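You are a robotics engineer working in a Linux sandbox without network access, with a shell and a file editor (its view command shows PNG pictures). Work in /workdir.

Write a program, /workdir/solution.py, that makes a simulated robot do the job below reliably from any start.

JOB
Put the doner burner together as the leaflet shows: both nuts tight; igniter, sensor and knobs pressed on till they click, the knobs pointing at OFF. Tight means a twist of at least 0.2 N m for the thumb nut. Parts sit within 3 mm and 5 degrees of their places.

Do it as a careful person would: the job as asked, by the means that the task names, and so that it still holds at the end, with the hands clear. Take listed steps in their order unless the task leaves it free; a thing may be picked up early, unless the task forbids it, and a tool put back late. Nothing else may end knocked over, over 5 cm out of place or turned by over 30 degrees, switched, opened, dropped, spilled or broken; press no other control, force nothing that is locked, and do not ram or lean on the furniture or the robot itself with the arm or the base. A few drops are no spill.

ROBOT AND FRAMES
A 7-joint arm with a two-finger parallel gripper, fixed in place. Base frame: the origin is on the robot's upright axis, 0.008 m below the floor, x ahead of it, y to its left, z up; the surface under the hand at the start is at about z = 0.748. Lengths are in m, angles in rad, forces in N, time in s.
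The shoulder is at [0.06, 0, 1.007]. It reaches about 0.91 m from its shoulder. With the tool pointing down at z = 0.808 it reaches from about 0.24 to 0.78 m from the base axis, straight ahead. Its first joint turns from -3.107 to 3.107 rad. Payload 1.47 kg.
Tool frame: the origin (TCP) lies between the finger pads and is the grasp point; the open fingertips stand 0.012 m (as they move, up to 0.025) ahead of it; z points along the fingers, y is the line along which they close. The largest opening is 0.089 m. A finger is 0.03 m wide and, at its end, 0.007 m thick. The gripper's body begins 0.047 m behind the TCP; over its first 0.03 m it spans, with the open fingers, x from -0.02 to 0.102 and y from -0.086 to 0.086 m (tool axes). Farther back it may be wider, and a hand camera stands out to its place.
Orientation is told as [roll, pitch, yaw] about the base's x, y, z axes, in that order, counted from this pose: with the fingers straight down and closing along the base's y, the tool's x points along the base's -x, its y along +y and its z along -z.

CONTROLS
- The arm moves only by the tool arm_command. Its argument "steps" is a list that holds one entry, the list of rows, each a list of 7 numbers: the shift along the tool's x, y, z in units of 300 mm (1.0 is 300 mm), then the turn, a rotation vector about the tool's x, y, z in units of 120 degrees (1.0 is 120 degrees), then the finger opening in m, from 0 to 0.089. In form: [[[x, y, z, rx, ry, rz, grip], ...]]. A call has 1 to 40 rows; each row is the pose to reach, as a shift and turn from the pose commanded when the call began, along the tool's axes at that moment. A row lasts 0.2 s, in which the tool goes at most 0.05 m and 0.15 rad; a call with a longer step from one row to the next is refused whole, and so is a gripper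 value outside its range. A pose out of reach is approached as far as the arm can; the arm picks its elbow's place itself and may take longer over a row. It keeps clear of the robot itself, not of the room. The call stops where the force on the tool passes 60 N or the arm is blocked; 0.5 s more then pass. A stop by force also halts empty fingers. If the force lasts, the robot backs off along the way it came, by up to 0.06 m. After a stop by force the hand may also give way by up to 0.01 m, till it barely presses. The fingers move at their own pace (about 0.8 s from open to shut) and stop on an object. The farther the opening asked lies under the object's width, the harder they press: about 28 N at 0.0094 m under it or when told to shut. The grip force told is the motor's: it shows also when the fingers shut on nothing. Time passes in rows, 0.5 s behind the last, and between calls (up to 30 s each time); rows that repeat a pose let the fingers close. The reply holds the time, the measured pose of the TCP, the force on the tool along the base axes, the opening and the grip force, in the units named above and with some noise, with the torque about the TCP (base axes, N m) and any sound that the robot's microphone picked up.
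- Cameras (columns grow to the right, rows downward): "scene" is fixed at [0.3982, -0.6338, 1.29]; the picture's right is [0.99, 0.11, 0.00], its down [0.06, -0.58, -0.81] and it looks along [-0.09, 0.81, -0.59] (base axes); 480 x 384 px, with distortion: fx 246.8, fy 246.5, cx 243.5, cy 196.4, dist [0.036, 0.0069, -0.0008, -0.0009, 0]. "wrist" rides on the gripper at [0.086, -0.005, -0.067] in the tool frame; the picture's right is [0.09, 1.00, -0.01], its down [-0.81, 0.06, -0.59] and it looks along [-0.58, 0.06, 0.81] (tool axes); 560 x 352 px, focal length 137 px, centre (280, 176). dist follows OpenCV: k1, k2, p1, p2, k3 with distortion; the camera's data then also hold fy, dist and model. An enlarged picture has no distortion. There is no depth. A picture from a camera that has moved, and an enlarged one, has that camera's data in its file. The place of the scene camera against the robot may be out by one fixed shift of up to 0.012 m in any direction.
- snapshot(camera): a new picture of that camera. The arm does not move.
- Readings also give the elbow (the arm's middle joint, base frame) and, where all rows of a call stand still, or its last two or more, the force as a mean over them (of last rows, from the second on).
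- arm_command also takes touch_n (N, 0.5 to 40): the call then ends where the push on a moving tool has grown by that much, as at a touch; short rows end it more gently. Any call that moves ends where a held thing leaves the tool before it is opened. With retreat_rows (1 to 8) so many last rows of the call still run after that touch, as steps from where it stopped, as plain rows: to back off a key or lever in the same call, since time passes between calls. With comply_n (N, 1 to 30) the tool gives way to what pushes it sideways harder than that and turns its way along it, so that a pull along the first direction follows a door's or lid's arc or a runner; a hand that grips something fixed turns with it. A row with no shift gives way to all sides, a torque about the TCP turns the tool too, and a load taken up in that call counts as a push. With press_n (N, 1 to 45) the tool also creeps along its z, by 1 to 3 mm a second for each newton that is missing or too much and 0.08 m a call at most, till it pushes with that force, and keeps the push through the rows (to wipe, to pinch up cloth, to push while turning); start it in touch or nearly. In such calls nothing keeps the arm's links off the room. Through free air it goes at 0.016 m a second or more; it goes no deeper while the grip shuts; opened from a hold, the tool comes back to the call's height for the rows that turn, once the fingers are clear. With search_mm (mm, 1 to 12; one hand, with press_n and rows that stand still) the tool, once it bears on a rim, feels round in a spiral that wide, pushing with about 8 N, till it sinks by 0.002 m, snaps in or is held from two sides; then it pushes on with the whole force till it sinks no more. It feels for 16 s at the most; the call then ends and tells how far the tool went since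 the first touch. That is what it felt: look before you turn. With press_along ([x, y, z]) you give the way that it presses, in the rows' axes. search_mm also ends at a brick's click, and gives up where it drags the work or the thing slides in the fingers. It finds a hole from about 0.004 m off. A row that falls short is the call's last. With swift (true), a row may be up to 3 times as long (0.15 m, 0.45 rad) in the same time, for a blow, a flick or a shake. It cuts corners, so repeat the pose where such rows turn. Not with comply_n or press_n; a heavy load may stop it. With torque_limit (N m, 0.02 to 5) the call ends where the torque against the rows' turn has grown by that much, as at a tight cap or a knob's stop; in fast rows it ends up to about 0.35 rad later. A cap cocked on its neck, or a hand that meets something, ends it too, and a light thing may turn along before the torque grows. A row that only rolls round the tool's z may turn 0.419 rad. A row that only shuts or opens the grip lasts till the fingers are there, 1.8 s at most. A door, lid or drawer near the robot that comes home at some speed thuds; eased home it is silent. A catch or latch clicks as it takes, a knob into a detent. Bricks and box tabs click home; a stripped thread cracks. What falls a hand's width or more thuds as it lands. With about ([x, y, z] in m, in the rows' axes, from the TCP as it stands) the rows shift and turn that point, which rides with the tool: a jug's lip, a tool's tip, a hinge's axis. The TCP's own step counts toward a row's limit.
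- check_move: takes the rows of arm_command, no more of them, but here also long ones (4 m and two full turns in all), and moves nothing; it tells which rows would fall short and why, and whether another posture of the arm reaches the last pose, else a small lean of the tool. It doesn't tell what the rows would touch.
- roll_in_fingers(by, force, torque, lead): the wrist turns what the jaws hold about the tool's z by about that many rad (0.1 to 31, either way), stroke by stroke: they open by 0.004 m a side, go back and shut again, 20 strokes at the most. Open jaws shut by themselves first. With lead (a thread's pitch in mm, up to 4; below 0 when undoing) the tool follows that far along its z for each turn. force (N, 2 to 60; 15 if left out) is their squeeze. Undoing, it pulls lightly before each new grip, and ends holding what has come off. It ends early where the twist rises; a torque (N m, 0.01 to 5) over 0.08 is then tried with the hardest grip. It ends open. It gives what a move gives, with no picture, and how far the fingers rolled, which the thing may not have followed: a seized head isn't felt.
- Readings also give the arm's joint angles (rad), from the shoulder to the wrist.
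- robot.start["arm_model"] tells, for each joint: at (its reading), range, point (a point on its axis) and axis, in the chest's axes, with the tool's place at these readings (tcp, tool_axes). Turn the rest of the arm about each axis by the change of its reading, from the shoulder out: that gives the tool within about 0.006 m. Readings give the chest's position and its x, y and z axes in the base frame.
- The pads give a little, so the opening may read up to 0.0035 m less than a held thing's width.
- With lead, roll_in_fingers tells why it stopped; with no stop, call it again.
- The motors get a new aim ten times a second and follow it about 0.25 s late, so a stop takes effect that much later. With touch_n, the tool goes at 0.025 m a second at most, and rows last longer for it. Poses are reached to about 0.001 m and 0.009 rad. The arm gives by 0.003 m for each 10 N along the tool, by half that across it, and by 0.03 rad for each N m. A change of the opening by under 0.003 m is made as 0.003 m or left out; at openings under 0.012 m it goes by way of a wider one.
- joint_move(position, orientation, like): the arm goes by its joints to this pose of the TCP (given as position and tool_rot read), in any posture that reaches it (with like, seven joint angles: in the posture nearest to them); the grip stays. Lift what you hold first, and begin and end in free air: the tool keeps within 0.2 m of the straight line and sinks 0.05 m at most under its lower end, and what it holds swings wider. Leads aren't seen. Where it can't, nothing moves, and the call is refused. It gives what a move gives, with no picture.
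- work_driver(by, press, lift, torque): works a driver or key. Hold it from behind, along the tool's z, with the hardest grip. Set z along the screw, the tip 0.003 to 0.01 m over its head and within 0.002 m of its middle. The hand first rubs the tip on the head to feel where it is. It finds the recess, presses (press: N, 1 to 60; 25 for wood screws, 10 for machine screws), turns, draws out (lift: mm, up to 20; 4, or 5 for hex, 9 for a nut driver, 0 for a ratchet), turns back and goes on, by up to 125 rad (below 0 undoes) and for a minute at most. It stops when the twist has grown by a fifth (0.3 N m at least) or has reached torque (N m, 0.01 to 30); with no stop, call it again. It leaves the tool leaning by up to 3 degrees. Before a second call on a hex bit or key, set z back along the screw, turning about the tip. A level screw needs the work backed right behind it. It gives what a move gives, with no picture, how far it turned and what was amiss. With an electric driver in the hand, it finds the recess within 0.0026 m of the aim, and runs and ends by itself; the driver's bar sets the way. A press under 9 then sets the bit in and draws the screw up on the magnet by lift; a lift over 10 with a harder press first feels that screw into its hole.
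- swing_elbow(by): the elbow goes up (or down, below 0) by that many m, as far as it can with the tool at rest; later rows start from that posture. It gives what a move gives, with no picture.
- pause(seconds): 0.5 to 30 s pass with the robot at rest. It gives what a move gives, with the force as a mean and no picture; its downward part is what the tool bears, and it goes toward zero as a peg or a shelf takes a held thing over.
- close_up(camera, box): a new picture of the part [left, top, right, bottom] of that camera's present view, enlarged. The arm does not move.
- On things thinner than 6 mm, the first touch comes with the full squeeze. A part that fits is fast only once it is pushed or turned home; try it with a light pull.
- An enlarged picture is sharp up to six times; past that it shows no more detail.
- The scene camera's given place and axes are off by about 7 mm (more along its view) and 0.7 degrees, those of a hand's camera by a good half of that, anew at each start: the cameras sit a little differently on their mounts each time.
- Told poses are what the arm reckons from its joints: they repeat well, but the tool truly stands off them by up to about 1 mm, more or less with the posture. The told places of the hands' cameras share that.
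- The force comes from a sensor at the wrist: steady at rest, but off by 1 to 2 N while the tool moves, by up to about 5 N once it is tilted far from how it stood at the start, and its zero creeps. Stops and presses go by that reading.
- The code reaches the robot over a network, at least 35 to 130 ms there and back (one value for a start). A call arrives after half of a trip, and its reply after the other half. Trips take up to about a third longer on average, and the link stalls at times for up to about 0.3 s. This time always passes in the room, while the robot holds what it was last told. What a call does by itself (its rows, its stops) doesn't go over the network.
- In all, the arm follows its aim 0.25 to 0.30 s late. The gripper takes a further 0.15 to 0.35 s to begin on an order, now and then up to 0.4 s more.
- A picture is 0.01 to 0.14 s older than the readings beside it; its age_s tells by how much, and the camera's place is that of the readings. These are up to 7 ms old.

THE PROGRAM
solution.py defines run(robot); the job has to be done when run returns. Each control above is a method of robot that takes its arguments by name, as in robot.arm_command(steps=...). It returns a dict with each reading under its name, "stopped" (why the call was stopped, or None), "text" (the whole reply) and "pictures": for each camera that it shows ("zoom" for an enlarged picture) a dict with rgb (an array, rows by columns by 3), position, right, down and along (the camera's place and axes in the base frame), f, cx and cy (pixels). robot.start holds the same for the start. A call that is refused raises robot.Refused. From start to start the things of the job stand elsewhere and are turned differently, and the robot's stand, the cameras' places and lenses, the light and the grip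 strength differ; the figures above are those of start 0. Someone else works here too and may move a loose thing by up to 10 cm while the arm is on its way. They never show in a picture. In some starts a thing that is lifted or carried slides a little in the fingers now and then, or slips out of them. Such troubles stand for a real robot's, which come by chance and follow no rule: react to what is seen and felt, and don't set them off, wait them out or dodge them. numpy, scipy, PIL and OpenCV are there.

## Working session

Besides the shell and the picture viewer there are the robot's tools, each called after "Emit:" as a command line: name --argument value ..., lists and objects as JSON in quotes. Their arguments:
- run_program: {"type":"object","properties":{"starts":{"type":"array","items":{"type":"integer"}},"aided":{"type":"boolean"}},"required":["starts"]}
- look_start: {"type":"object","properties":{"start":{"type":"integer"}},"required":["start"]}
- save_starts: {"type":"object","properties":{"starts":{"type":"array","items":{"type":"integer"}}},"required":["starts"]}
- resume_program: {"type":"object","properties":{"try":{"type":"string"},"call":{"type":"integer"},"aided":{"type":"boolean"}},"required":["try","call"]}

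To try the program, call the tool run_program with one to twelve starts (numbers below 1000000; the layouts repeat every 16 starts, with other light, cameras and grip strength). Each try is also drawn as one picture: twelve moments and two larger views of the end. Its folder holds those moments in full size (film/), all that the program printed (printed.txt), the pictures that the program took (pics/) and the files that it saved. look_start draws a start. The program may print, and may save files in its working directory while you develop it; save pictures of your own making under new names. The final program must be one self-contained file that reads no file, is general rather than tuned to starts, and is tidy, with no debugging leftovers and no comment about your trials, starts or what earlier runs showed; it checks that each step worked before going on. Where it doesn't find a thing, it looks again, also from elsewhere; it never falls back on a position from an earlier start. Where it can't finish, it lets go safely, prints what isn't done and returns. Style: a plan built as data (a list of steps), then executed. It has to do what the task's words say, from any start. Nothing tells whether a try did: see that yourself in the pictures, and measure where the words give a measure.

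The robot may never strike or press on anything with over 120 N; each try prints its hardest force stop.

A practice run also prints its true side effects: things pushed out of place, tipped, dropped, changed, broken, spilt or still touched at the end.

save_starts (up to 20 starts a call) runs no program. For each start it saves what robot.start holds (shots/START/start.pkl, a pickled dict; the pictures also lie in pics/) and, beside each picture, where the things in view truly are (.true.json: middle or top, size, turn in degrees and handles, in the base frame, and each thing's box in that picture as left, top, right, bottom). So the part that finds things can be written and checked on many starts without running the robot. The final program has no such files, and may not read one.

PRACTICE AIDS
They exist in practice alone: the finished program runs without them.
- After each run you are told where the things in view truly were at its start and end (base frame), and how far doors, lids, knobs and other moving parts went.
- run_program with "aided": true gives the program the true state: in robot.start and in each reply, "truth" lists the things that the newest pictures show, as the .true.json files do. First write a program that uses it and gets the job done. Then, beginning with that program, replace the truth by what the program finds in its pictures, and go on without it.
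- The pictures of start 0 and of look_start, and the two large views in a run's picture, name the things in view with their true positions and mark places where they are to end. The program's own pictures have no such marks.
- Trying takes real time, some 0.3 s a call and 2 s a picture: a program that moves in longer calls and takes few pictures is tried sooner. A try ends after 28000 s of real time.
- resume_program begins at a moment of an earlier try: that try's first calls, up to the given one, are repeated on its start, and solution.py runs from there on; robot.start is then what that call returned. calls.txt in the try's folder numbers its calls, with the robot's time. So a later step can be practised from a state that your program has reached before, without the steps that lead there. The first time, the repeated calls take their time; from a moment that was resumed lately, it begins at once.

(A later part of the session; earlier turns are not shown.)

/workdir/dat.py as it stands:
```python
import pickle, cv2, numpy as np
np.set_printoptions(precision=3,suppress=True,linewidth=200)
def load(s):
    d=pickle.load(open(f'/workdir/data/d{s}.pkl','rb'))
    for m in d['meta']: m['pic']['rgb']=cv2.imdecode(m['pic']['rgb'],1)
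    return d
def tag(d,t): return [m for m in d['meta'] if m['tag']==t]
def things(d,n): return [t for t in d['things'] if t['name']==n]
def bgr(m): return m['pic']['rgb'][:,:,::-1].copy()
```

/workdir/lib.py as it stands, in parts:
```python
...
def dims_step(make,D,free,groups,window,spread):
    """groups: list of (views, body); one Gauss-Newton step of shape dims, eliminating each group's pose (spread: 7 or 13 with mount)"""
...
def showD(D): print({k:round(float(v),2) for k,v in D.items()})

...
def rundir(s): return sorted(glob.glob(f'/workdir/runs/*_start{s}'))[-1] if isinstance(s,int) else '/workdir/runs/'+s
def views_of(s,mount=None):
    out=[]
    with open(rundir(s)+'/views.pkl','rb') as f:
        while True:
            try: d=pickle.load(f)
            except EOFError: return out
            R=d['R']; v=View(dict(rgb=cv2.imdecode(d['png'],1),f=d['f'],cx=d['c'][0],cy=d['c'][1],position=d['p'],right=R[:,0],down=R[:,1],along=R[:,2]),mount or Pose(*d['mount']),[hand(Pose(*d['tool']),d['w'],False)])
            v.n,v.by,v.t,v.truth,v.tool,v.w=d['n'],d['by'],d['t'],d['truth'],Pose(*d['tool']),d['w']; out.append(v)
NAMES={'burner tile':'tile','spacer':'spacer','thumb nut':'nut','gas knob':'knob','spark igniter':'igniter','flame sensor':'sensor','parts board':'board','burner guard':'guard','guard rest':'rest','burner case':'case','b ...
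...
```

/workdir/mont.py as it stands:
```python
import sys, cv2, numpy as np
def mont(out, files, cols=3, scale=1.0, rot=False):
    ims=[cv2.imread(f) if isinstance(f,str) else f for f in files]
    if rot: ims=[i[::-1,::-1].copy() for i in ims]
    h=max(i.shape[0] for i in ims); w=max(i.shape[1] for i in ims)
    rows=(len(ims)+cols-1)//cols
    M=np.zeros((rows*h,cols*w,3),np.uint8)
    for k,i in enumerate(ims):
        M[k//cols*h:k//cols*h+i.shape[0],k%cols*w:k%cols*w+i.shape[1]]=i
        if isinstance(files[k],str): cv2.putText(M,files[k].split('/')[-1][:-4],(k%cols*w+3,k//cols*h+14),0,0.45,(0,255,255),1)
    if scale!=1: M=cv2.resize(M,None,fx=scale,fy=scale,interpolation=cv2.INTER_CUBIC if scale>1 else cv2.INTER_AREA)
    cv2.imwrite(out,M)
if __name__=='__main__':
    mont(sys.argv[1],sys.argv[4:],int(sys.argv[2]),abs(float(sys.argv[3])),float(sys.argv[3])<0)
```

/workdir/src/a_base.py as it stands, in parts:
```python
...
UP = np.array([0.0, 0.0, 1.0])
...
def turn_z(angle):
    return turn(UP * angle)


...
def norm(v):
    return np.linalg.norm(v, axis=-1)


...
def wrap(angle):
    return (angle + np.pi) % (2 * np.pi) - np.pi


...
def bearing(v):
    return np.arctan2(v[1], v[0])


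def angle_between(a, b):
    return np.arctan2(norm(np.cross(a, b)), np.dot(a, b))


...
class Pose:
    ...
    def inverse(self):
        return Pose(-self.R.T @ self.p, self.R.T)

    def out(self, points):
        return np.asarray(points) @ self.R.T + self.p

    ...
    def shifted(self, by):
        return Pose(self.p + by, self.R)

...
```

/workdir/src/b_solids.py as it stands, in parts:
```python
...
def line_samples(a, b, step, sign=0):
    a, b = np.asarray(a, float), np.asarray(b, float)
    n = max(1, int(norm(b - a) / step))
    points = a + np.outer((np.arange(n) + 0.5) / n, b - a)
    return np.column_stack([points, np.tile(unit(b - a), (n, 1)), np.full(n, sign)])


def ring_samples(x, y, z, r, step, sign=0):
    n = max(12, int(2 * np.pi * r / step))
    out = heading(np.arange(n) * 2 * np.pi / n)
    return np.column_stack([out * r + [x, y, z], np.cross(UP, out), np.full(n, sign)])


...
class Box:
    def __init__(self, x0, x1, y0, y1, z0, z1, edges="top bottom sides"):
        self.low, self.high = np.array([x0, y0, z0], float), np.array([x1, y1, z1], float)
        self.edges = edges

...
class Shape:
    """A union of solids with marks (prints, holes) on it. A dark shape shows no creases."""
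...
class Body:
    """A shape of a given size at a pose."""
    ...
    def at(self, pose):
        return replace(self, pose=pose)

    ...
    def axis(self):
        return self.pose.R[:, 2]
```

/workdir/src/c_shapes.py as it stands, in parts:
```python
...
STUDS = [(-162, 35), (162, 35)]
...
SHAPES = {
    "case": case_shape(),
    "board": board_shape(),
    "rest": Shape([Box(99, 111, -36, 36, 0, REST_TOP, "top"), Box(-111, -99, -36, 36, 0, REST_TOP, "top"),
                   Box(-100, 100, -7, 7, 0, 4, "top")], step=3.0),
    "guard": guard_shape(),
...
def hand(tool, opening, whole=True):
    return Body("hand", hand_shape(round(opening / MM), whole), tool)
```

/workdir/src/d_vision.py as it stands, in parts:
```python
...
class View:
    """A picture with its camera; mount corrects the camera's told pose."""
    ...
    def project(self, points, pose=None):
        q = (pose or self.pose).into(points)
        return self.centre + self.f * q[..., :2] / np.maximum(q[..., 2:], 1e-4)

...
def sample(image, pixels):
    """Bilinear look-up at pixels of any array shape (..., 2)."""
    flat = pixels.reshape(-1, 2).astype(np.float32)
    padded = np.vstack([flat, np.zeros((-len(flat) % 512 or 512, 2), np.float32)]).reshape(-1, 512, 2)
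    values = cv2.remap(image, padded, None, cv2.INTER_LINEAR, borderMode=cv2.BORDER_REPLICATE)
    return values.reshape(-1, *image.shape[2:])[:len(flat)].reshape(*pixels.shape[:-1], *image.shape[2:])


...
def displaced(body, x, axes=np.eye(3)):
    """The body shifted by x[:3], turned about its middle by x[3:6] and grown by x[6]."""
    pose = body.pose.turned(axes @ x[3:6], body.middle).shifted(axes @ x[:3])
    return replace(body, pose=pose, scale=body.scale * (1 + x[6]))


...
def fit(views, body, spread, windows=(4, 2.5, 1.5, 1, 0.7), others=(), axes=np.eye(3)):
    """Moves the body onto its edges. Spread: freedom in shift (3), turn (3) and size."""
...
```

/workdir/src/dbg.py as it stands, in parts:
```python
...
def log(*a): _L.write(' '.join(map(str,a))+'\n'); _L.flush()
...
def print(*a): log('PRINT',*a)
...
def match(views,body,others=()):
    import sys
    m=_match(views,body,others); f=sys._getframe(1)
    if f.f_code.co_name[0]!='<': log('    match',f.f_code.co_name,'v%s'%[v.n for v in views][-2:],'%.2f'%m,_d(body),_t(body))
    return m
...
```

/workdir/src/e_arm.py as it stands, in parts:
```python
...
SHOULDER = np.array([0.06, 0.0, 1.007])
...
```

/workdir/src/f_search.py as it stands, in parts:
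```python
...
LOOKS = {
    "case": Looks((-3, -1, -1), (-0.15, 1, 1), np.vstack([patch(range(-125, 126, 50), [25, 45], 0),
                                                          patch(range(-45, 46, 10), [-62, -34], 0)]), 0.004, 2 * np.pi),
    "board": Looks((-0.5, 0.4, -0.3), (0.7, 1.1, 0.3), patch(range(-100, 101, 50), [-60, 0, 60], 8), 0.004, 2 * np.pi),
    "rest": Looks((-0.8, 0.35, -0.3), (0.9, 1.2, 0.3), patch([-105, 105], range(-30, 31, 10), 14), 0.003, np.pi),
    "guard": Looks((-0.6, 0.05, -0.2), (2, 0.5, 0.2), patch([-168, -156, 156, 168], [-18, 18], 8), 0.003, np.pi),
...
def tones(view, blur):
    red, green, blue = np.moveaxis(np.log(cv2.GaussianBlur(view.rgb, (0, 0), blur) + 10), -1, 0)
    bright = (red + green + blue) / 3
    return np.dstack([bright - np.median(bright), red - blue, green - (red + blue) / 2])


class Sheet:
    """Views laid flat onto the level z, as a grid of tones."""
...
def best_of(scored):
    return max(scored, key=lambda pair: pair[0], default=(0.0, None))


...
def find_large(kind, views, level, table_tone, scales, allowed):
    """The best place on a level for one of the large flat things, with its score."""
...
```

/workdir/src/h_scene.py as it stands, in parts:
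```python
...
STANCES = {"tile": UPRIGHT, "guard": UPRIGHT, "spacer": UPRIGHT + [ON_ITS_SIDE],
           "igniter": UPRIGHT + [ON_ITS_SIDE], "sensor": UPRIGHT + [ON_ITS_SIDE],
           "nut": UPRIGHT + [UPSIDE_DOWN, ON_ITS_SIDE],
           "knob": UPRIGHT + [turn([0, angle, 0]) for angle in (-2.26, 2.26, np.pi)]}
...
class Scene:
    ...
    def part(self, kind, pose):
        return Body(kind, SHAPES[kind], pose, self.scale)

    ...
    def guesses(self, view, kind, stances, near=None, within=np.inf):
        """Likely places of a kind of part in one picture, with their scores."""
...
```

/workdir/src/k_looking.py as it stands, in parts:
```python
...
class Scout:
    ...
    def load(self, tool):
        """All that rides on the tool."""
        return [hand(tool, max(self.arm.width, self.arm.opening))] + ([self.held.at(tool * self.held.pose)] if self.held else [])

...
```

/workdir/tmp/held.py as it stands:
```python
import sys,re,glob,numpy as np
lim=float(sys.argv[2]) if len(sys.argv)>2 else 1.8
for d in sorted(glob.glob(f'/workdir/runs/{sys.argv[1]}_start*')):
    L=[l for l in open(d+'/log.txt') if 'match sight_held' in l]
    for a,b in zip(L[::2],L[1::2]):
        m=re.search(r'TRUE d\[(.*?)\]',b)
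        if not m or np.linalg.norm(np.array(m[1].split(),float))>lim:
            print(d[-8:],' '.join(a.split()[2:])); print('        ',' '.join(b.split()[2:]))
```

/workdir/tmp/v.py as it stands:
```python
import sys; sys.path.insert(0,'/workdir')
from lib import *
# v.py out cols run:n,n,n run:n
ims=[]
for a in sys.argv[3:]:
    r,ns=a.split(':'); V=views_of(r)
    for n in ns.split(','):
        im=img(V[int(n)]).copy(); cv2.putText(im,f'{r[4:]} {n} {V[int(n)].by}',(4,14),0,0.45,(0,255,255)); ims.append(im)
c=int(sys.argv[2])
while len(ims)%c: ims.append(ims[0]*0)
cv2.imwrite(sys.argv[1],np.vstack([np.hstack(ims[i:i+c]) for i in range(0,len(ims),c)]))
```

```bash
cd /workdir && ./ctx 016_start7 "tile does not sit" 22 10; ./ctx 016_start8 "did not get hold" 6 6
```

```text
 match pick v[76] 0.75 tile[0.4731 0.6821 0.7538] yaw43 tilt0 TRUE d[-0.1 -0.1 0.2] yaw43 tilt0
 t338.6 go<settle [0.4681 0.6772 0.7967] y-2.39 l0.42 q3 -0.06 q7 0.41 F [0. 0.3 0. ] T [-0.04 0. -0.03] w57.0 0
 t339.6 go<settle [0.4675 0.6774 0.7977] y-2.38 l0.41 q3 -0.05 q7 0.39 F [-0.1 0.7 -0.4] T [-0.08 -0.03 -0.05] w57.0 0
 t341.1 lower<pick [0.4682 0.6775 0.7801] y-2.38 l0.41 q3 -0.05 q7 0.40 F [-0.1 0.6 -0.1] T [-0.09 -0.03 -0.05] w57.0 0
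 t342.5 grip<pick [0.4681 0.6775 0.7801] y-2.38 l0.41 q3 -0.05 q7 0.40 F [ 0. 0.4 -0.1] T [-0.04 0.02 -0.03] w42.9 28
 t343.8 go<pick [0.4673 0.6771 0.8 ] y-2.38 l0.41 q3 -0.05 q7 0.39 F [ 0.1 0.4 -1.2] T [-0.04 -0.02 -0.03] w42.9 27
 t345.4 go<fly_over [0.4675 0.6776 0.8939] y-2.38 l0.41 q3 -0.04 q7 0.36 F [-0.4 0.8 -0.7] T [-0.11 -0.05 -0.07] w42.9 28
 t349.7 go<fly_over [0.7011 0.1138 0.8937] y-1.46 l0.42 q3 0.32 q7 -1.70 F [-0.3 0.8 -0.8] T [-0.09 -0.04 -0.03] w42.9 28
 match sight_case v[77] 0.76 case[0.6559 0.2039 0.7896] yaw-83 tilt0 TRUE d[0.1 1.1 1.4] yaw-84 tilt0
 match sight_held v[78] 0.75 tile[0.7002 0.1203 0.8658] yaw96 tilt5 TRUE d[-0.2 -0.3 2.2] yaw96 tilt1
 match sight_held v[78] 0.42 tile[0.7002 0.1207 0.8675] yaw97 tilt0 TRUE d[-0.2 -0.7 0.5] yaw96 tilt1
 t351.5 go<settle [0.7014 0.1117 0.8305] y-1.45 l0.51 q3 0.32 q7 -1.82 F [-0.3 -0.1 -0.5] T [-0.02 -0.04 -0.03] w42.9 28
 t352.4 go<settle [0.7002 0.1115 0.8311] y-1.45 l0.51 q3 0.32 q7 -1.82 F [-0.1 0.6 -0.7] T [-0.07 -0.03 -0.02] w42.9 28
 t354.1 lower<put_in [0.7002 0.1114 0.8244] y-1.44 l0.51 q3 0.32 q7 -1.83 F [-0.4 0.2 0.2] T [-0.02 -0.06 -0.03] w42.9 28 stopped in row 3: TOUCH
 t355.0 lower<put_in [0.6995 0.1112 0.8242] y-1.45 l0.51 q3 0.32 q7 -1.83 F [-0.7 1.2 2.8] T [-0.07 -0.03 -0.08] w42.9 28
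 t371.9 press<put_in [0.6986 0.1163 0.8236] y-1.48 l0.50 q3 0.33 q7 -1.80 F [-0.3 0.9 5. ] T [-0.22 -0.22 0.15] w42.9 28 the tool went since the first touch: [-0.0011, 0.0053, -0.0004]
 t373.8 grip<let_go [0.6987 0.1162 0.8236] y-1.47 l0.50 q3 0.33 q7 -1.80 F [-0. 0.5 0.2] T [-0.06 -0.05 -0.03] w50.0 0
 t374.8 go<let_go [0.6955 0.1192 0.8358] y-1.48 l0.51 q3 0.33 q7 -1.78 F [-0.4 0.4 0.1] T [-0.06 -0.06 -0.04] w50.0 0
 t375.7 go<fly_over [0.6956 0.1191 0.8451] y-1.48 l0.51 q3 0.34 q7 -1.77 F [-0.2 0.4 0.1] T [-0.07 -0.03 -0.03] w50.0 0
 t380.4 go<fly_over [0.6977 0.1163 0.9025] y2.52 l0.01 q3 -0.25 q7 0.70 F [-0.1 0.1 -0.4] T [-0.02 -0.01 -0.02] w50.0 0
 t383.6 go<fly_over [0.7029 0.1233 0.9019] y-2.16 l0.02 q3 0.04 q7 -0.78 F [-0.4 -0.1 -0.1] T [ 0. -0.06 -0.02] w50.0 0
 match check v[79, 80] 0.66 tile[0.6991 0.1194 0.7934] yaw95 tilt6 TRUE d[-1.1 5.6 5.6] yaw96 tilt4
PRINT tile 4: the tile does not sit in its place
 t384.6 recover<carry_out [0.7032 0.1242 0.9019] y-2.16 l0.02 q3 0.04 q7 -0.78 F [-0.2 -0. 0. ] T [ 0.02 -0.01 -0.02] w50.0 0
STEP tile 4 cpu53
 t387.7 go<fly_over [0.6984 0.1151 0.9003] y2.52 l0.01 q3 -0.27 q7 0.69 F [-0.2 0.5 0.1] T [-0.08 -0.02 -0.02] w50.0 0
 t390.9 go<fly_over [0.7034 0.1237 0.9003] y-2.15 l0.01 q3 0.03 q7 -0.79 F [ 0. -0.1 -0.3] T [ 0.03 -0.01 -0.02] w50.0 0
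 match inspect v[81, 82] 0.80 tile[0.698 0.1247 0.7981] yaw96 tilt4 TRUE d[-0. 0.3 0.9] yaw96 tilt4
 match inspect v[81, 82] 0.80 tile[0.698 0.1247 0.7981] yaw96 tilt4 TRUE d[-0. 0.3 0.9] yaw96 tilt4
 inspect tile[0.6991 0.1194 0.7934] yaw95 tilt6 -> tile[0.698 0.1247 0.7981] yaw96 tilt4
 PICK tile[0.698 0.1247 0.7981] yaw96 tilt4 lean4 roll-1.5 play14
 t393.2 go<fly_over [0.6947 0.1281 0.8413] y-1.47 l0.08 q3 0.18 q7 -1.46 F [-0.3 0. -0.1] T [ 0.01 -0.05 -0.01] w57.0 0
 match pick v[83] 0.81 tile[0.6978 0.1248 0.7981] yaw96 tilt4 TRUE d[0.2 0.2 0.9] yaw96 tilt4
 t650.1 go<settle [ 0.7504 -0.0911 0.808 ] y-3.14 l0.23 q3 -0.03 q7 -0.20 F [ 0.3 -0.3 0.8] T [0.03 0.04 0. ] w40.3 0
 t650.9 go<settle [ 0.75 -0.0912 0.8076] y-3.14 l0.23 q3 -0.03 q7 -0.20 F [-0.4 -0.1 0.2] T [ 0.02 -0.04 0. ] w40.3 0
 t651.7 go<settle [ 0.7515 -0.0912 0.8086] y3.14 l0.23 q3 -0.04 q7 -0.18 F [-0.3 -0.5 0. ] T [ 0.07 -0.05 0.01] w40.3 0
 t653.3 lower<pick [ 0.7512 -0.0915 0.7877] y3.14 l0.23 q3 -0.03 q7 -0.19 F [-0.1 0. 0.2] T [0. 0. 0.] w40.3 0
 t654.9 grip<pick [ 0.7513 -0.0914 0.7878] y3.14 l0.22 q3 -0.04 q7 -0.18 F [-0.3 -0.2 0.3] T [ 0.04 -0.06 0. ] w16.4 0
 t656.5 grip<pick [ 0.7513 -0.0914 0.7878] y3.14 l0.22 q3 -0.04 q7 -0.18 F [-0.4 -0.2 0.3] T [ 0.02 -0.05 0. ] w40.3 0
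PRINT nut 1: the fingers did not get hold of the nut
 t659.1 recover<carry_out [ 0.7518 -0.0918 0.8905] y3.14 l0.22 q3 -0.04 q7 -0.17 F [-0.3 -0.4 -0.2] T [ 0.07 -0.05 0.01] w40.3 0
STEP nut 1 cpu60
 t661.5 go<fly_over [ 0.7364 -0.0845 0.856 ] y2.20 l0.00 q3 -0.22 q7 0.73 F [ 0.1 -0.6 0.3] T [0.09 0.02 0. ] w40.3 0
 t664.6 go<fly_over [ 0.7377 -0.1001 0.8564] y-2.48 l0.01 q3 0.06 q7 -0.79 F [-0.1 -0.3 0.4] T [ 0.04 -0.01 0. ] w40.3 0
 match inspect v[117, 118] 0.35 nut[ 0.7525 -0.0891 0.7636] yaw92 tilt95 TRUE d[-59.5 4.1 0.4] yaw-108 tilt0
 match inspect v[117, 118] 0.35 nut[ 0.7525 -0.0891 0.7636] yaw92 tilt95 TRUE d[-59.5 4.1 0.4] yaw-108 tilt0
```

```bash
cd /workdir
python3 tmp/v.py pics/g1.png 3 016_start6:130,131,132,134,135 016_start7:78
```

```text
(no output)
```

View /workdir/pics/g1.png

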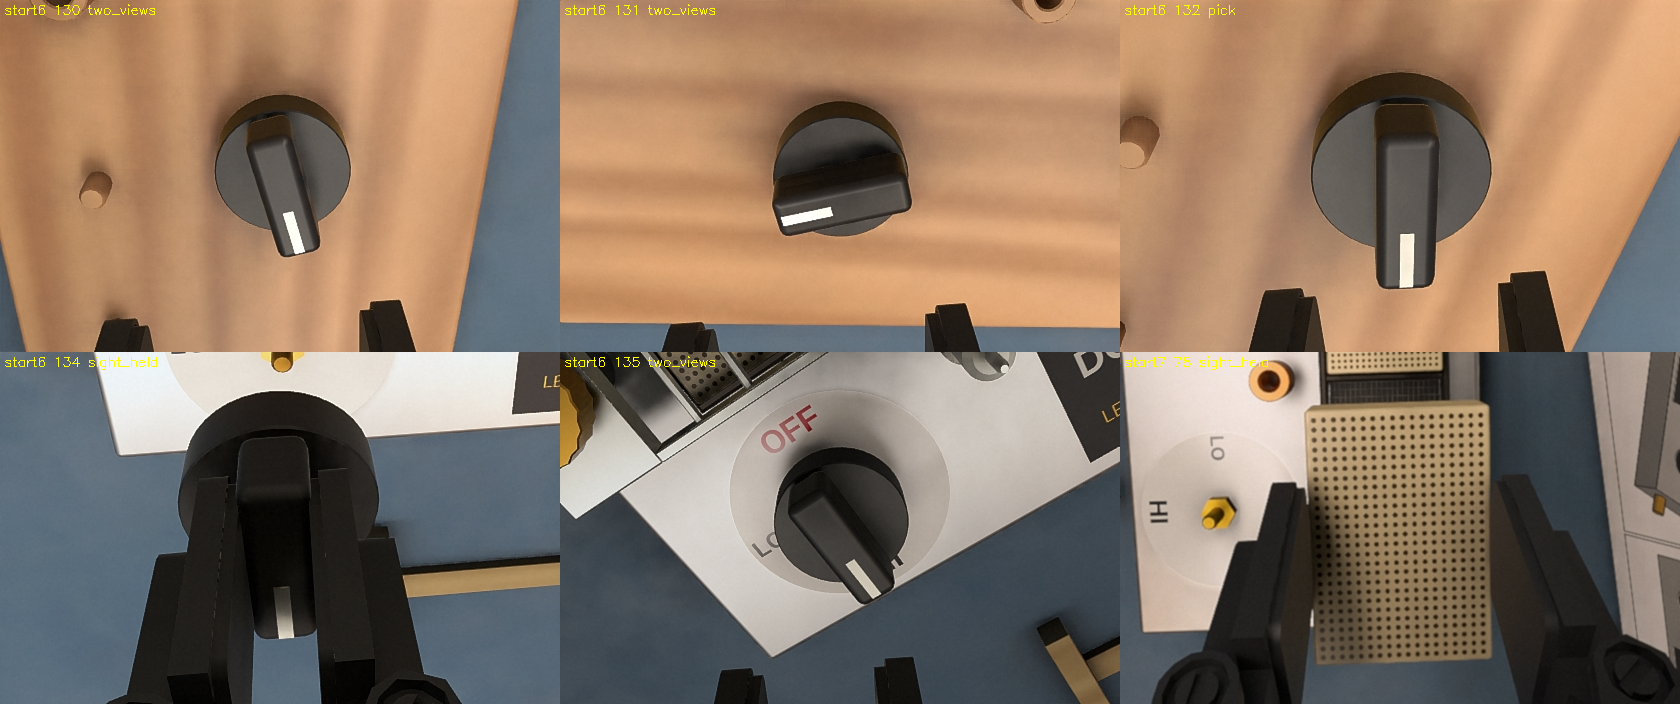

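```bash
cd /workdir && cat >> lib.py <<'EOF'

def scene_of(run,V=None):
    """Scene rebuilt from a debug run's survey (no loose parts)"""
    import os
    V=V or views_of(run); mount=V[-1].told.inverse()*V[-1].pose
    S=[v for v in V if v.by=='sweep'][:15]; C=[v for v in V if v.by=='get_bearings'][:7]
    for v in S+C: v.pose=v.told*mount
    fn=f'/workdir/tmp/scene_{rundir(run).split("/")[-1]}.pkl'
    if os.path.exists(fn): tone,p,R,sc,rest=pickle.load(open(fn,'rb'))
    else:
        sheet=Sheet(S,0.742,0.004); ahead=sheet.seen&(norm(sheet.points[...,:2]-[0.55,0])<0.35); tone=np.median(sheet.tones[ahead],0)*[0,1,1]
        _,case=find_large('case',S,0.742,tone,[0.97,1.03],lambda p:norm((p-SHOULDER)[...,:2])<0.85)
        case=fit(C,case,[.05,.05,.05,0,0,.2,.1],(14,12,10,8,6,5,4,3,2,2,1.5,1,1)); p,R,sc,rest=case.pose.p,case.pose.R,case.scale,None
    old=Scene.large
    if rest is not None: Scene.large=lambda s,k,*a:rest[k] and Body(k,SHAPES[k],Pose(*rest[k][:2]),rest[k][2])
    scene=Scene(S,tone,Body('case',SHAPES['case'],Pose(p,R),sc)); Scene.large=old
    pickle.dump((tone,p,R,sc,{k:b and (b.pose.p,b.pose.R,b.scale) for k,b in (('board',scene.board),('rest',scene.rest))}),open(fn,'wb'))
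    return scene
def logged(run,fn):
    """(view numbers, kind, middle) of the match lines of a function"""
    import re; out={}
    for l in open(rundir(run)+'/log.txt'):
        m=re.match(r'\s+match %s v\[(.*?)\] \S+ (\w+)\[(.*?)\]'%fn,l)
        if m: out[m[1]]=([int(x) for x in m[1].split(',')],m[2],np.array(m[3].split(),float))
    return list(out.values())
def true_near(V,kind,p):
    T=[t for v in V for t in v.truth or [] if NAMES.get(t['name'])==kind]
    return min(T,key=lambda t:norm(t['centre']-p)) if T else None
def body_at(scene,kind,t):
    b=scene.part(kind,Pose(R=turn_z(np.radians(t['yaw'])))); return b.at(b.pose.shifted(t['centre']-b.middle))
EOF
cat > tmp/b1.py <<'EOF'
import sys; sys.path.insert(0,'/workdir')
from lib import *
np.set_printoptions(precision=2,suppress=True,linewidth=200)
TON={}
for run in sys.argv[1:]:
    run=run.split('/')[-1]; V=views_of(run); scene=scene_of(run,V)
    for fn in('inspect','check'):
      for ns,kind,p in logged(run,fn):
        vs=[V[n] for n in ns]; t=true_near(vs,kind,p)
        if kind=='guard' or not t or norm(t['centre']-p)>0.02: continue
        b=body_at(scene,kind,t)
        for v in vs:
            pts=b.out(LOOKS[kind].swatches); TON.setdefault((kind,fn),[]).append(np.median(sample(tones(v,1.5),v.project(pts)),0)-scene.table_tone)
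        g=sorted(scene.guesses(vs[-1],kind,STANCES[kind],p,0.03),key=lambda x:-x[0])[:4]
        per=LOOKS[kind].period
        ok=[i for i,(s,x) in enumerate(g) if norm(x.middle-b.middle)<0.006 and x.axis[2]>0.9 and (not per or abs(wrap((bearing(x.pose.R[:,0])-np.radians(t['yaw']))*2*np.pi/per))<0.5)]
        if fn=='inspect' and (not ok or ok[0]>0): print(run,fn,ns,kind,ok,[round(s,2) for s,_ in g],TON[kind,fn][-1])
for k,T in sorted(TON.items()): print(k,len(T),np.percentile(T,[0,5,50,95,100],axis=0).T.round(2).tolist(),LOOKS[k[0]].low,LOOKS[k[0]].high)
EOF
time python3 tmp/b1.py runs/015* runs/016*
```

```text
015_start21 inspect [31, 32] knob [3] [np.float32(0.76), np.float32(0.75), np.float32(0.75), np.float32(0.73)] [-0.77  0.22 -0.  ]
015_start21 inspect [126, 127] knob [3] [np.float32(0.76), np.float32(0.75), np.float32(0.74), np.float32(0.73)] [-0.7   0.23 -0.01]
016_start0 inspect [31, 32] knob [2] [np.float32(0.83), np.float32(0.82), np.float32(0.78), np.float32(0.78)] [-0.78  0.23 -0.04]
016_start0 inspect [132, 133] knob [2] [np.float32(0.84), np.float32(0.83), np.float32(0.78), np.float32(0.78)] [-0.71  0.23 -0.03]
016_start1 inspect [152, 153] knob [] [np.float32(0.74), np.float32(0.72), np.float32(0.71), np.float32(0.69)] [-0.49  0.27  0.01]
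016_start3 inspect [31, 32] knob [] [np.float32(0.7), np.float32(0.7), np.float32(0.69), np.float32(0.66)] [-1.28  0.24 -0.05]
016_start4 inspect [31, 32] knob [3] [np.float32(0.8), np.float32(0.8), np.float32(0.8), np.float32(0.76)] [-0.57  0.27 -0.06]
016_start4 inspect [35, 36] igniter [1] [np.float32(0.5), np.float32(0.46)] [ 0.07  0.46 -0.01]
016_start6 inspect [31, 32] knob [3] [np.float32(0.73), np.float32(0.73), np.float32(0.72), np.float32(0.7)] [-0.66  0.3  -0.01]
016_start6 inspect [89, 90] spacer [1] [np.float32(0.92), np.float32(0.85), np.float32(0.57), np.float32(0.56)] [-1.34  0.34  0.  ]
016_start6 inspect [130, 131] knob [3] [np.float32(0.74), np.float32(0.71), np.float32(0.68), np.float32(0.67)] [-0.67  0.31 -0.01]
016_start6 inspect [137, 138] knob [] [np.float32(0.8), np.float32(0.79), np.float32(0.79), np.float32(0.79)] [-0.58  0.3  -0.01]
016_start7 inspect [35, 36] knob [] [np.float32(0.77), np.float32(0.76), np.float32(0.75), np.float32(0.74)] [-0.63  0.28 -0.04]
016_start7 inspect [39, 40] sensor [1] [np.float32(0.61), np.float32(0.57), np.float32(0.29), np.float32(0.27)] [-0.81  1.08  0.01]
016_start7 inspect [98, 99] sensor [1] [np.float32(0.59), np.float32(0.55), np.float32(0.31), np.float32(0.26)] [-0.77  1.04  0.01]
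016_start7 inspect [149, 150] knob [2] [np.float32(0.71), np.float32(0.7), np.float32(0.7), np.float32(0.68)] [-0.56  0.29 -0.03]
016_start7 inspect [159, 160] knob [] [np.float32(0.78), np.float32(0.76), np.float32(0.75), np.float32(0.72)] [-0.41  0.29 -0.04]
016_start8 inspect [31, 32] knob [2] [np.float32(0.76), np.float32(0.75), np.float32(0.75), np.float32(0.74)] [-0.6   0.21 -0.02]
016_start8 inspect [33, 34] knob [2] [np.float32(0.69), np.float32(0.68), np.float32(0.66), np.float32(0.66)] [-0.97  0.22 -0.02]
016_start8 inspect [140, 141] knob [1] [np.float32(0.66), np.float32(0.65), np.float32(0.64), np.float32(0.63)] [-0.73  0.2  -0.02]
016_start8 inspect [150, 151] knob [2] [np.float32(0.76), np.float32(0.75), np.float32(0.74), np.float32(0.74)] [-0.53  0.21 -0.01]
('igniter', 'check') 32 [[-0.41, -0.36, -0.26, 0.04, 0.07], [0.27, 0.28, 0.33, 0.43, 0.44], [-0.03, -0.03, 0.01, 0.04, 0.05]] (-0.3, 0.05, -0.2) (2, 0.5, 0.15)
('igniter', 'inspect') 34 [[-0.2, -0.14, 0.1, 0.3, 0.33], [0.3, 0.31, 0.39, 0.5, 0.53], [-0.05, -0.04, 0.0, 0.03, 0.03]] (-0.3, 0.05, -0.2) (2, 0.5, 0.15)
('knob', 'check') 44 [[-0.98, -0.75, -0.5, -0.35, -0.25], [0.19, 0.2, 0.23, 0.29, 0.3], [-0.04, -0.04, -0.01, 0.02, 0.02]] (-3, 0.0, -0.3) (0.1, 0.5, 0.3)
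('knob', 'inspect') 42 [[-1.28, -0.97, -0.61, -0.17, -0.15], [0.19, 0.19, 0.23, 0.3, 0.31], [-0.06, -0.05, -0.02, 0.01, 0.02]] (-3, 0.0, -0.3) (0.1, 0.5, 0.3)
('nut', 'check') 48 [[-0.46, 0.15, 0.59, 0.73, 0.84], [0.52, 0.56, 0.87, 1.49, 1.81], [0.11, 0.14, 0.19, 0.43, 0.52]] (-1.0, 0.15, -0.05) (2, 2.5, 0.7)
('nut', 'inspect') 26 [[-0.41, -0.36, 0.44, 0.67, 0.82], [0.16, 0.22, 0.99, 1.72, 1.81], [-0.0, 0.02, 0.18, 0.52, 0.52]] (-1.0, 0.15, -0.05) (2, 2.5, 0.7)
('sensor', 'check') 32 [[-1.26, -1.22, -1.0, -0.68, -0.56], [0.95, 0.96, 1.07, 1.41, 1.44], [-0.26, -0.25, -0.14, 0.09, 0.11]] (-1.4, 0.55, -0.5) (0.3, 2.5, 0.08)
('sensor', 'inspect') 34 [[-1.03, -0.94, -0.78, -0.59, -0.53], [1.0, 1.01, 1.29, 1.61, 1.63], [-0.28, -0.28, -0.15, 0.06, 0.12]] (-1.4, 0.55, -0.5) (0.3, 2.5, 0.08)
('spacer', 'check') 32 [[-1.31, -1.28, -1.02, -0.79, -0.79], [0.2, 0.22, 0.28, 0.36, 0.37], [-0.06, -0.05, -0.01, 0.03, 0.03]] (-3, -0.3, -0.3) (-0.5, 0.6, 0.3)
('spacer', 'inspect') 34 [[-1.66, -1.59, -1.37, -0.93, -0.78], [0.06, 0.09, 0.2, 0.34, 0.62], [-0.06, -0.05, -0.01, 0.03, 0.08]] (-3, -0.3, -0.3) (-0.5, 0.6, 0.3)
('tile', 'check') 66 [[0.04, 0.09, 0.26, 0.81, 0.92], [0.25, 0.28, 0.36, 0.46, 0.53], [-0.02, -0.02, 0.01, 0.05, 0.08]] (-0.1, 0.05, -0.2) (2, 0.7, 0.2)
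('tile', 'inspect') 106 [[-0.05, 0.17, 0.43, 0.68, 0.74], [0.14, 0.32, 0.44, 0.57, 0.62], [-0.03, -0.01, 0.03, 0.07, 0.08]] (-0.1, 0.05, -0.2) (2, 0.7, 0.2)
real	3m16.918s
user	5m59.632s
sys	0m5.774s
```

```bash
cd /workdir && cat > tmp/b2.py <<'EOF'
import sys; sys.path.insert(0,'/workdir')
from lib import *
np.set_printoptions(precision=1,suppress=True,linewidth=200)
ims=[]
for s in (0,4,6,9,13):
    D=load(s); P=tag(D,'burner guard'); print(s,len(P),[type(p) for p in P][:1], list(P[0].keys()) if P else '')
    for p in P: ims.append(bgr(p))
ims=ims[:6]
cv2.imwrite('pics/g1.png',np.vstack([np.hstack(ims[i:i+3]) for i in range(0,6,3)]))
EOF
cat dat.py; python3 tmp/b2.py
```

```text
import pickle, cv2, numpy as np
np.set_printoptions(precision=3,suppress=True,linewidth=200)
def load(s):
    d=pickle.load(open(f'/workdir/data/d{s}.pkl','rb'))
    for m in d['meta']: m['pic']['rgb']=cv2.imdecode(m['pic']['rgb'],1)
    return d
def tag(d,t): return [m for m in d['meta'] if m['tag']==t]
def things(d,n): return [t for t in d['things'] if t['name']==n]
def bgr(m): return m['pic']['rgb'][:,:,::-1].copy()
0 1 [<class 'dict'>] ['tag', 'pic', 'read', 'truth', 'of']
4 1 [<class 'dict'>] ['tag', 'pic', 'read', 'truth', 'of']
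6 1 [<class 'dict'>] ['tag', 'pic', 'read', 'truth', 'of']
9 1 [<class 'dict'>] ['tag', 'pic', 'read', 'truth', 'of']
13 1 [<class 'dict'>] ['tag', 'pic', 'read', 'truth', 'of']Traceback (most recent call last):
  File "/workdir/tmp/b2.py", line 9, in <module>
    cv2.imwrite('pics/g1.png',np.vstack([np.hstack(ims[i:i+3]) for i in range(0,6,3)]))
                              ~~~~~~~~~^^^^^^^^^^^^^^^^^^^^^^^^^^^^^^^^^^^^^^^^^^^^^^^
    return _nx.concatenate(arrs, 0, dtype=dtype, casting=casting)
           ~~~~~~~~~~~~~~~^^^^^^^^^^^^^^^^^^^^^^^^^^^^^^^^^^^^^^^
ValueError: all the input array dimensions except for the concatenation axis must match exactly, but along dimension 1, the array at index 0 has size 1680 and the array at index 1 has size 1120
```

```bash
cd /workdir && cat > tmp/b2.py <<'EOF'
import sys; sys.path.insert(0,'/workdir')
from lib import *
np.set_printoptions(precision=1,suppress=True,linewidth=200)
ims=[]; G=[]
for run in sys.argv[1:]:
    run=run.split('/')[-1]; V=views_of(run); scene=scene_of(run,V)
    for fn in('inspect','check','pick','sight_held'):
      for ns,kind,p in [x for x in logged(run,fn) if x[1]=='guard'][:1]:
        vs=[V[n] for n in ns]; t=true_near(vs,kind,p)
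        if not t: continue
        b=body_at(scene,kind,t); G.append((run,fn,[dict(rgb=v.rgb.astype('u1'),f=v.f,cx=v.centre[0]+.5,cy=v.centre[1]+.5,position=v.pose.p,right=v.pose.R[:,0],down=v.pose.R[:,1],along=v.pose.R[:,2],tool=(v.tool.p,v.tool.R),w=v.w) for v in vs],t,scene.scale))
        if t['tilt']==0 and fn!='pick' and len(ims)<7 and run[-1] in '10':
            for v in vs[:1]:
                P=np.stack(np.meshgrid(np.arange(-190,190,0.25),np.arange(-34,6,0.25),7.6),-1)[:,:,0]
                ims.append(sample(v.rgb,v.project(b.out(P)))[...,::-1].astype('u1'))
pickle.dump(G,open('tmp/guards.pkl','wb'))
cv2.imwrite('pics/g1.png',np.vstack(ims))
EOF
python3 tmp/b2.py runs/015* runs/016*
```

```text
(no output)
```

View /workdir/pics/g1.png

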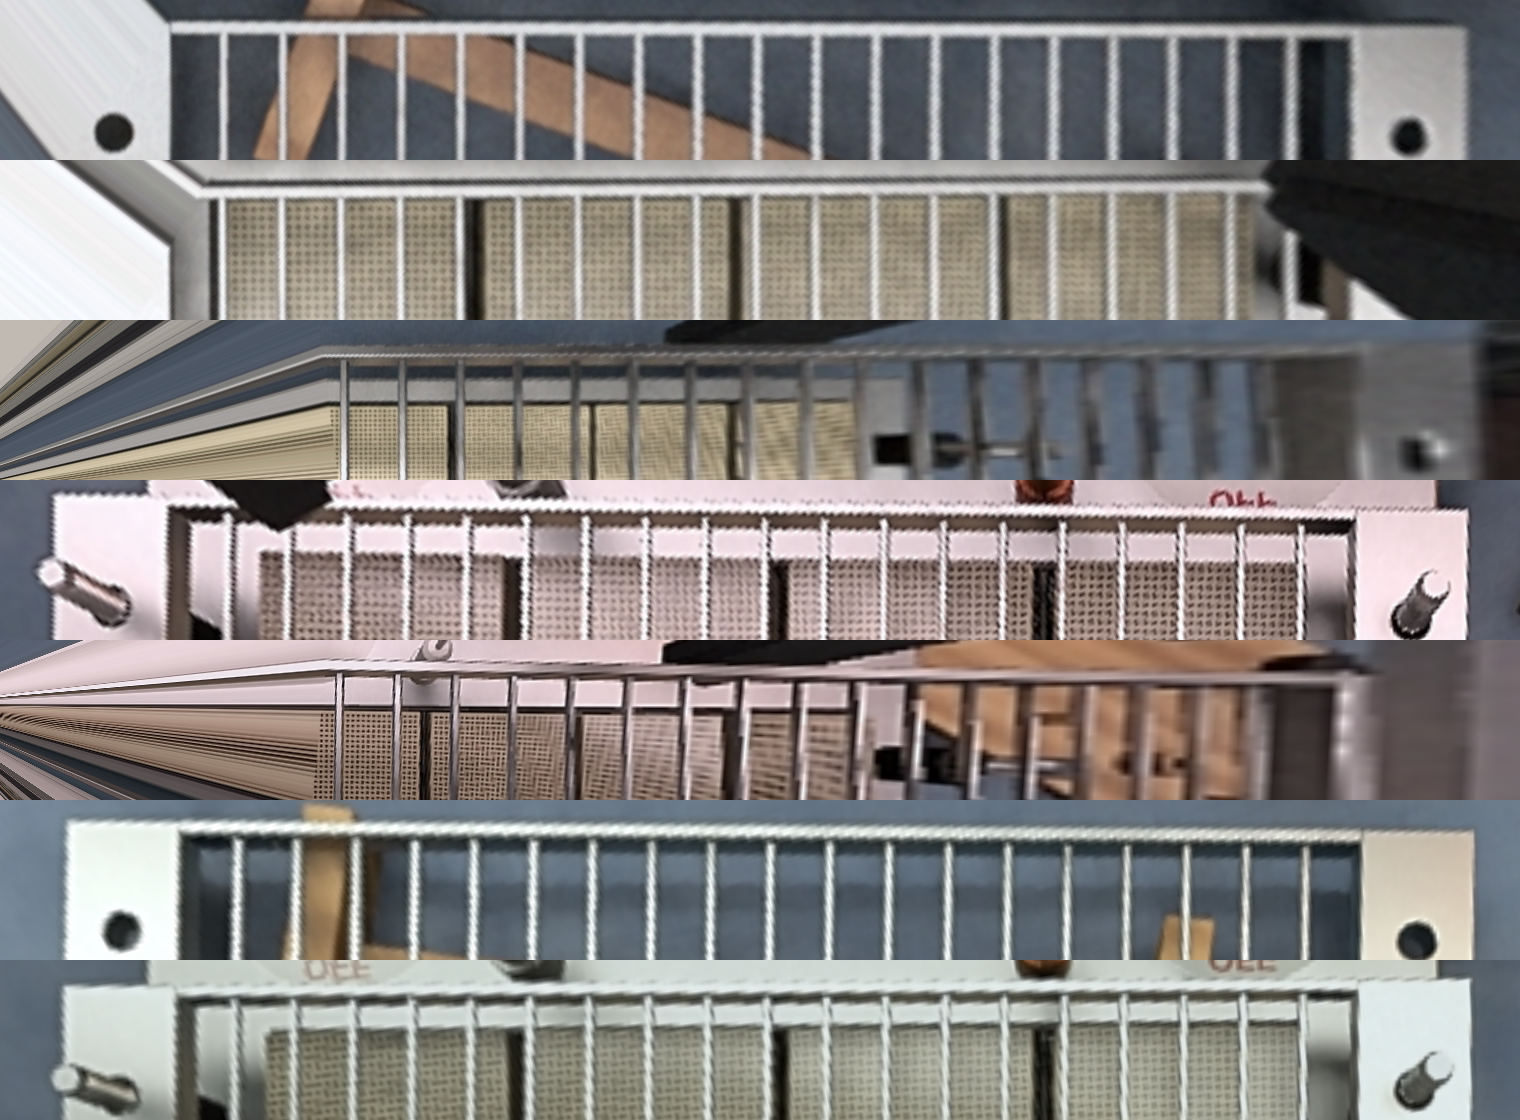

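```bash
cd /workdir && cat > tmp/b3.py <<'EOF'
import sys; sys.path.insert(0,'/workdir')
from lib import *
np.set_printoptions(precision=1,suppress=True,linewidth=200)
def make(D):
    L,P,W,I,H=D['L'],D['P'],D['W'],D['I'],D['H']; z0=D['z0']
    solids = [Box(P, L, -W, W, z0, H, "top bottom"), Box(-L, -P, -W, W, z0, H, "top bottom"),
              Box(-149, 149, I, W, z0, H, "top bottom"), Box(-149, 149, -W, -I, z0, H, "top bottom")]
    bars=[line_samples((x+s*D['r'],-23,D['bz']),(x+s*D['r'],23,D['bz']),6) for x in np.arange(-9,10)*D['pitch'] for s in(-1,1)]
    return Shape(solids, bars+[ring_samples(x, 0, H, D['hr'], 1.0) for x, _ in STUDS], step=3.01)
D=dict(L=176,P=148,W=28,I=25,H=7.8,z0=0.2,r=1.2,bz=6.5,pitch=14.8,hr=4.8)
G=[]
for run,fn,vs,t,sc in pickle.load(open('tmp/guards.pkl','rb')):
    if fn not in('inspect','pick'): continue
    views=[View(v,blockers=[hand(Pose(*v['tool']),v['w'],False)]) for v in vs]
    if fn=='pick': G[-1][0].extend(views); continue
    b=Body('guard',make(D),Pose(R=turn_z(np.radians(t['yaw']))),sc); b=b.at(b.pose.shifted(t['centre']-b.middle))
    b=best_of((match(views,x),x) for x in [fit(views,displaced(b,np.array([0,0,0,r,0,0,0]),b.pose.R),[.01]*3+[.2]*3+[0],(3,2,1.5,1,1,.7)) for r in (-.1,0,.1)])[1]
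    G.append([views,b,run,t])
for it in range(8):
    D=dims_step(make,D,['L','P','W','I','z0','r','bz','pitch','hr'],[g[:2] for g in G],1.0,np.array([.01]*3+[.2]*3+[0])); 
    for g in G: g[1]=fit(g[0],replace(g[1],shape=make(D)),[.01]*3+[.2]*3+[0],(1,1))
showD(D)
for views,b,run,t in G: print(run,round(match(views,b),2),(t['centre']-b.middle)*1000,np.degrees(angle_between(b.axis,UP)).round(1),t['tilt'])
EOF
time python3 tmp/b3.py
```

```text
{'L': 175.93, 'P': 147.53, 'W': 27.9, 'I': 24.98, 'H': 7.8, 'z0': 0.7, 'r': 1.15, 'bz': 5.63, 'pitch': 14.95, 'hr': 4.55}
015_start21 0.8 [-0.4  0.5 -0.6] 0.4 0
016_start0 0.76 [ 0.2 -0.5 -0.5] 3.3 3
016_start1 0.72 [-0.5  0.1 -0.8] 0.4 0
016_start2 0.81 [-0.3  0.6  0.9] 0.3 0
016_start3 0.78 [-0.4  0.2  0.1] 6.2 6
016_start4 0.8 [ 0.8 -0.6  0.7] 4.2 4
016_start6 0.82 [ 1.3 -0.8 -0.2] 0.1 0
016_start7 0.78 [0.7 0.1 0.2] 0.5 0
016_start8 0.78 [-0.3 -0.8 -0.5] 0.1 0
real	0m5.113s
user	0m5.254s
sys	0m0.064s
```

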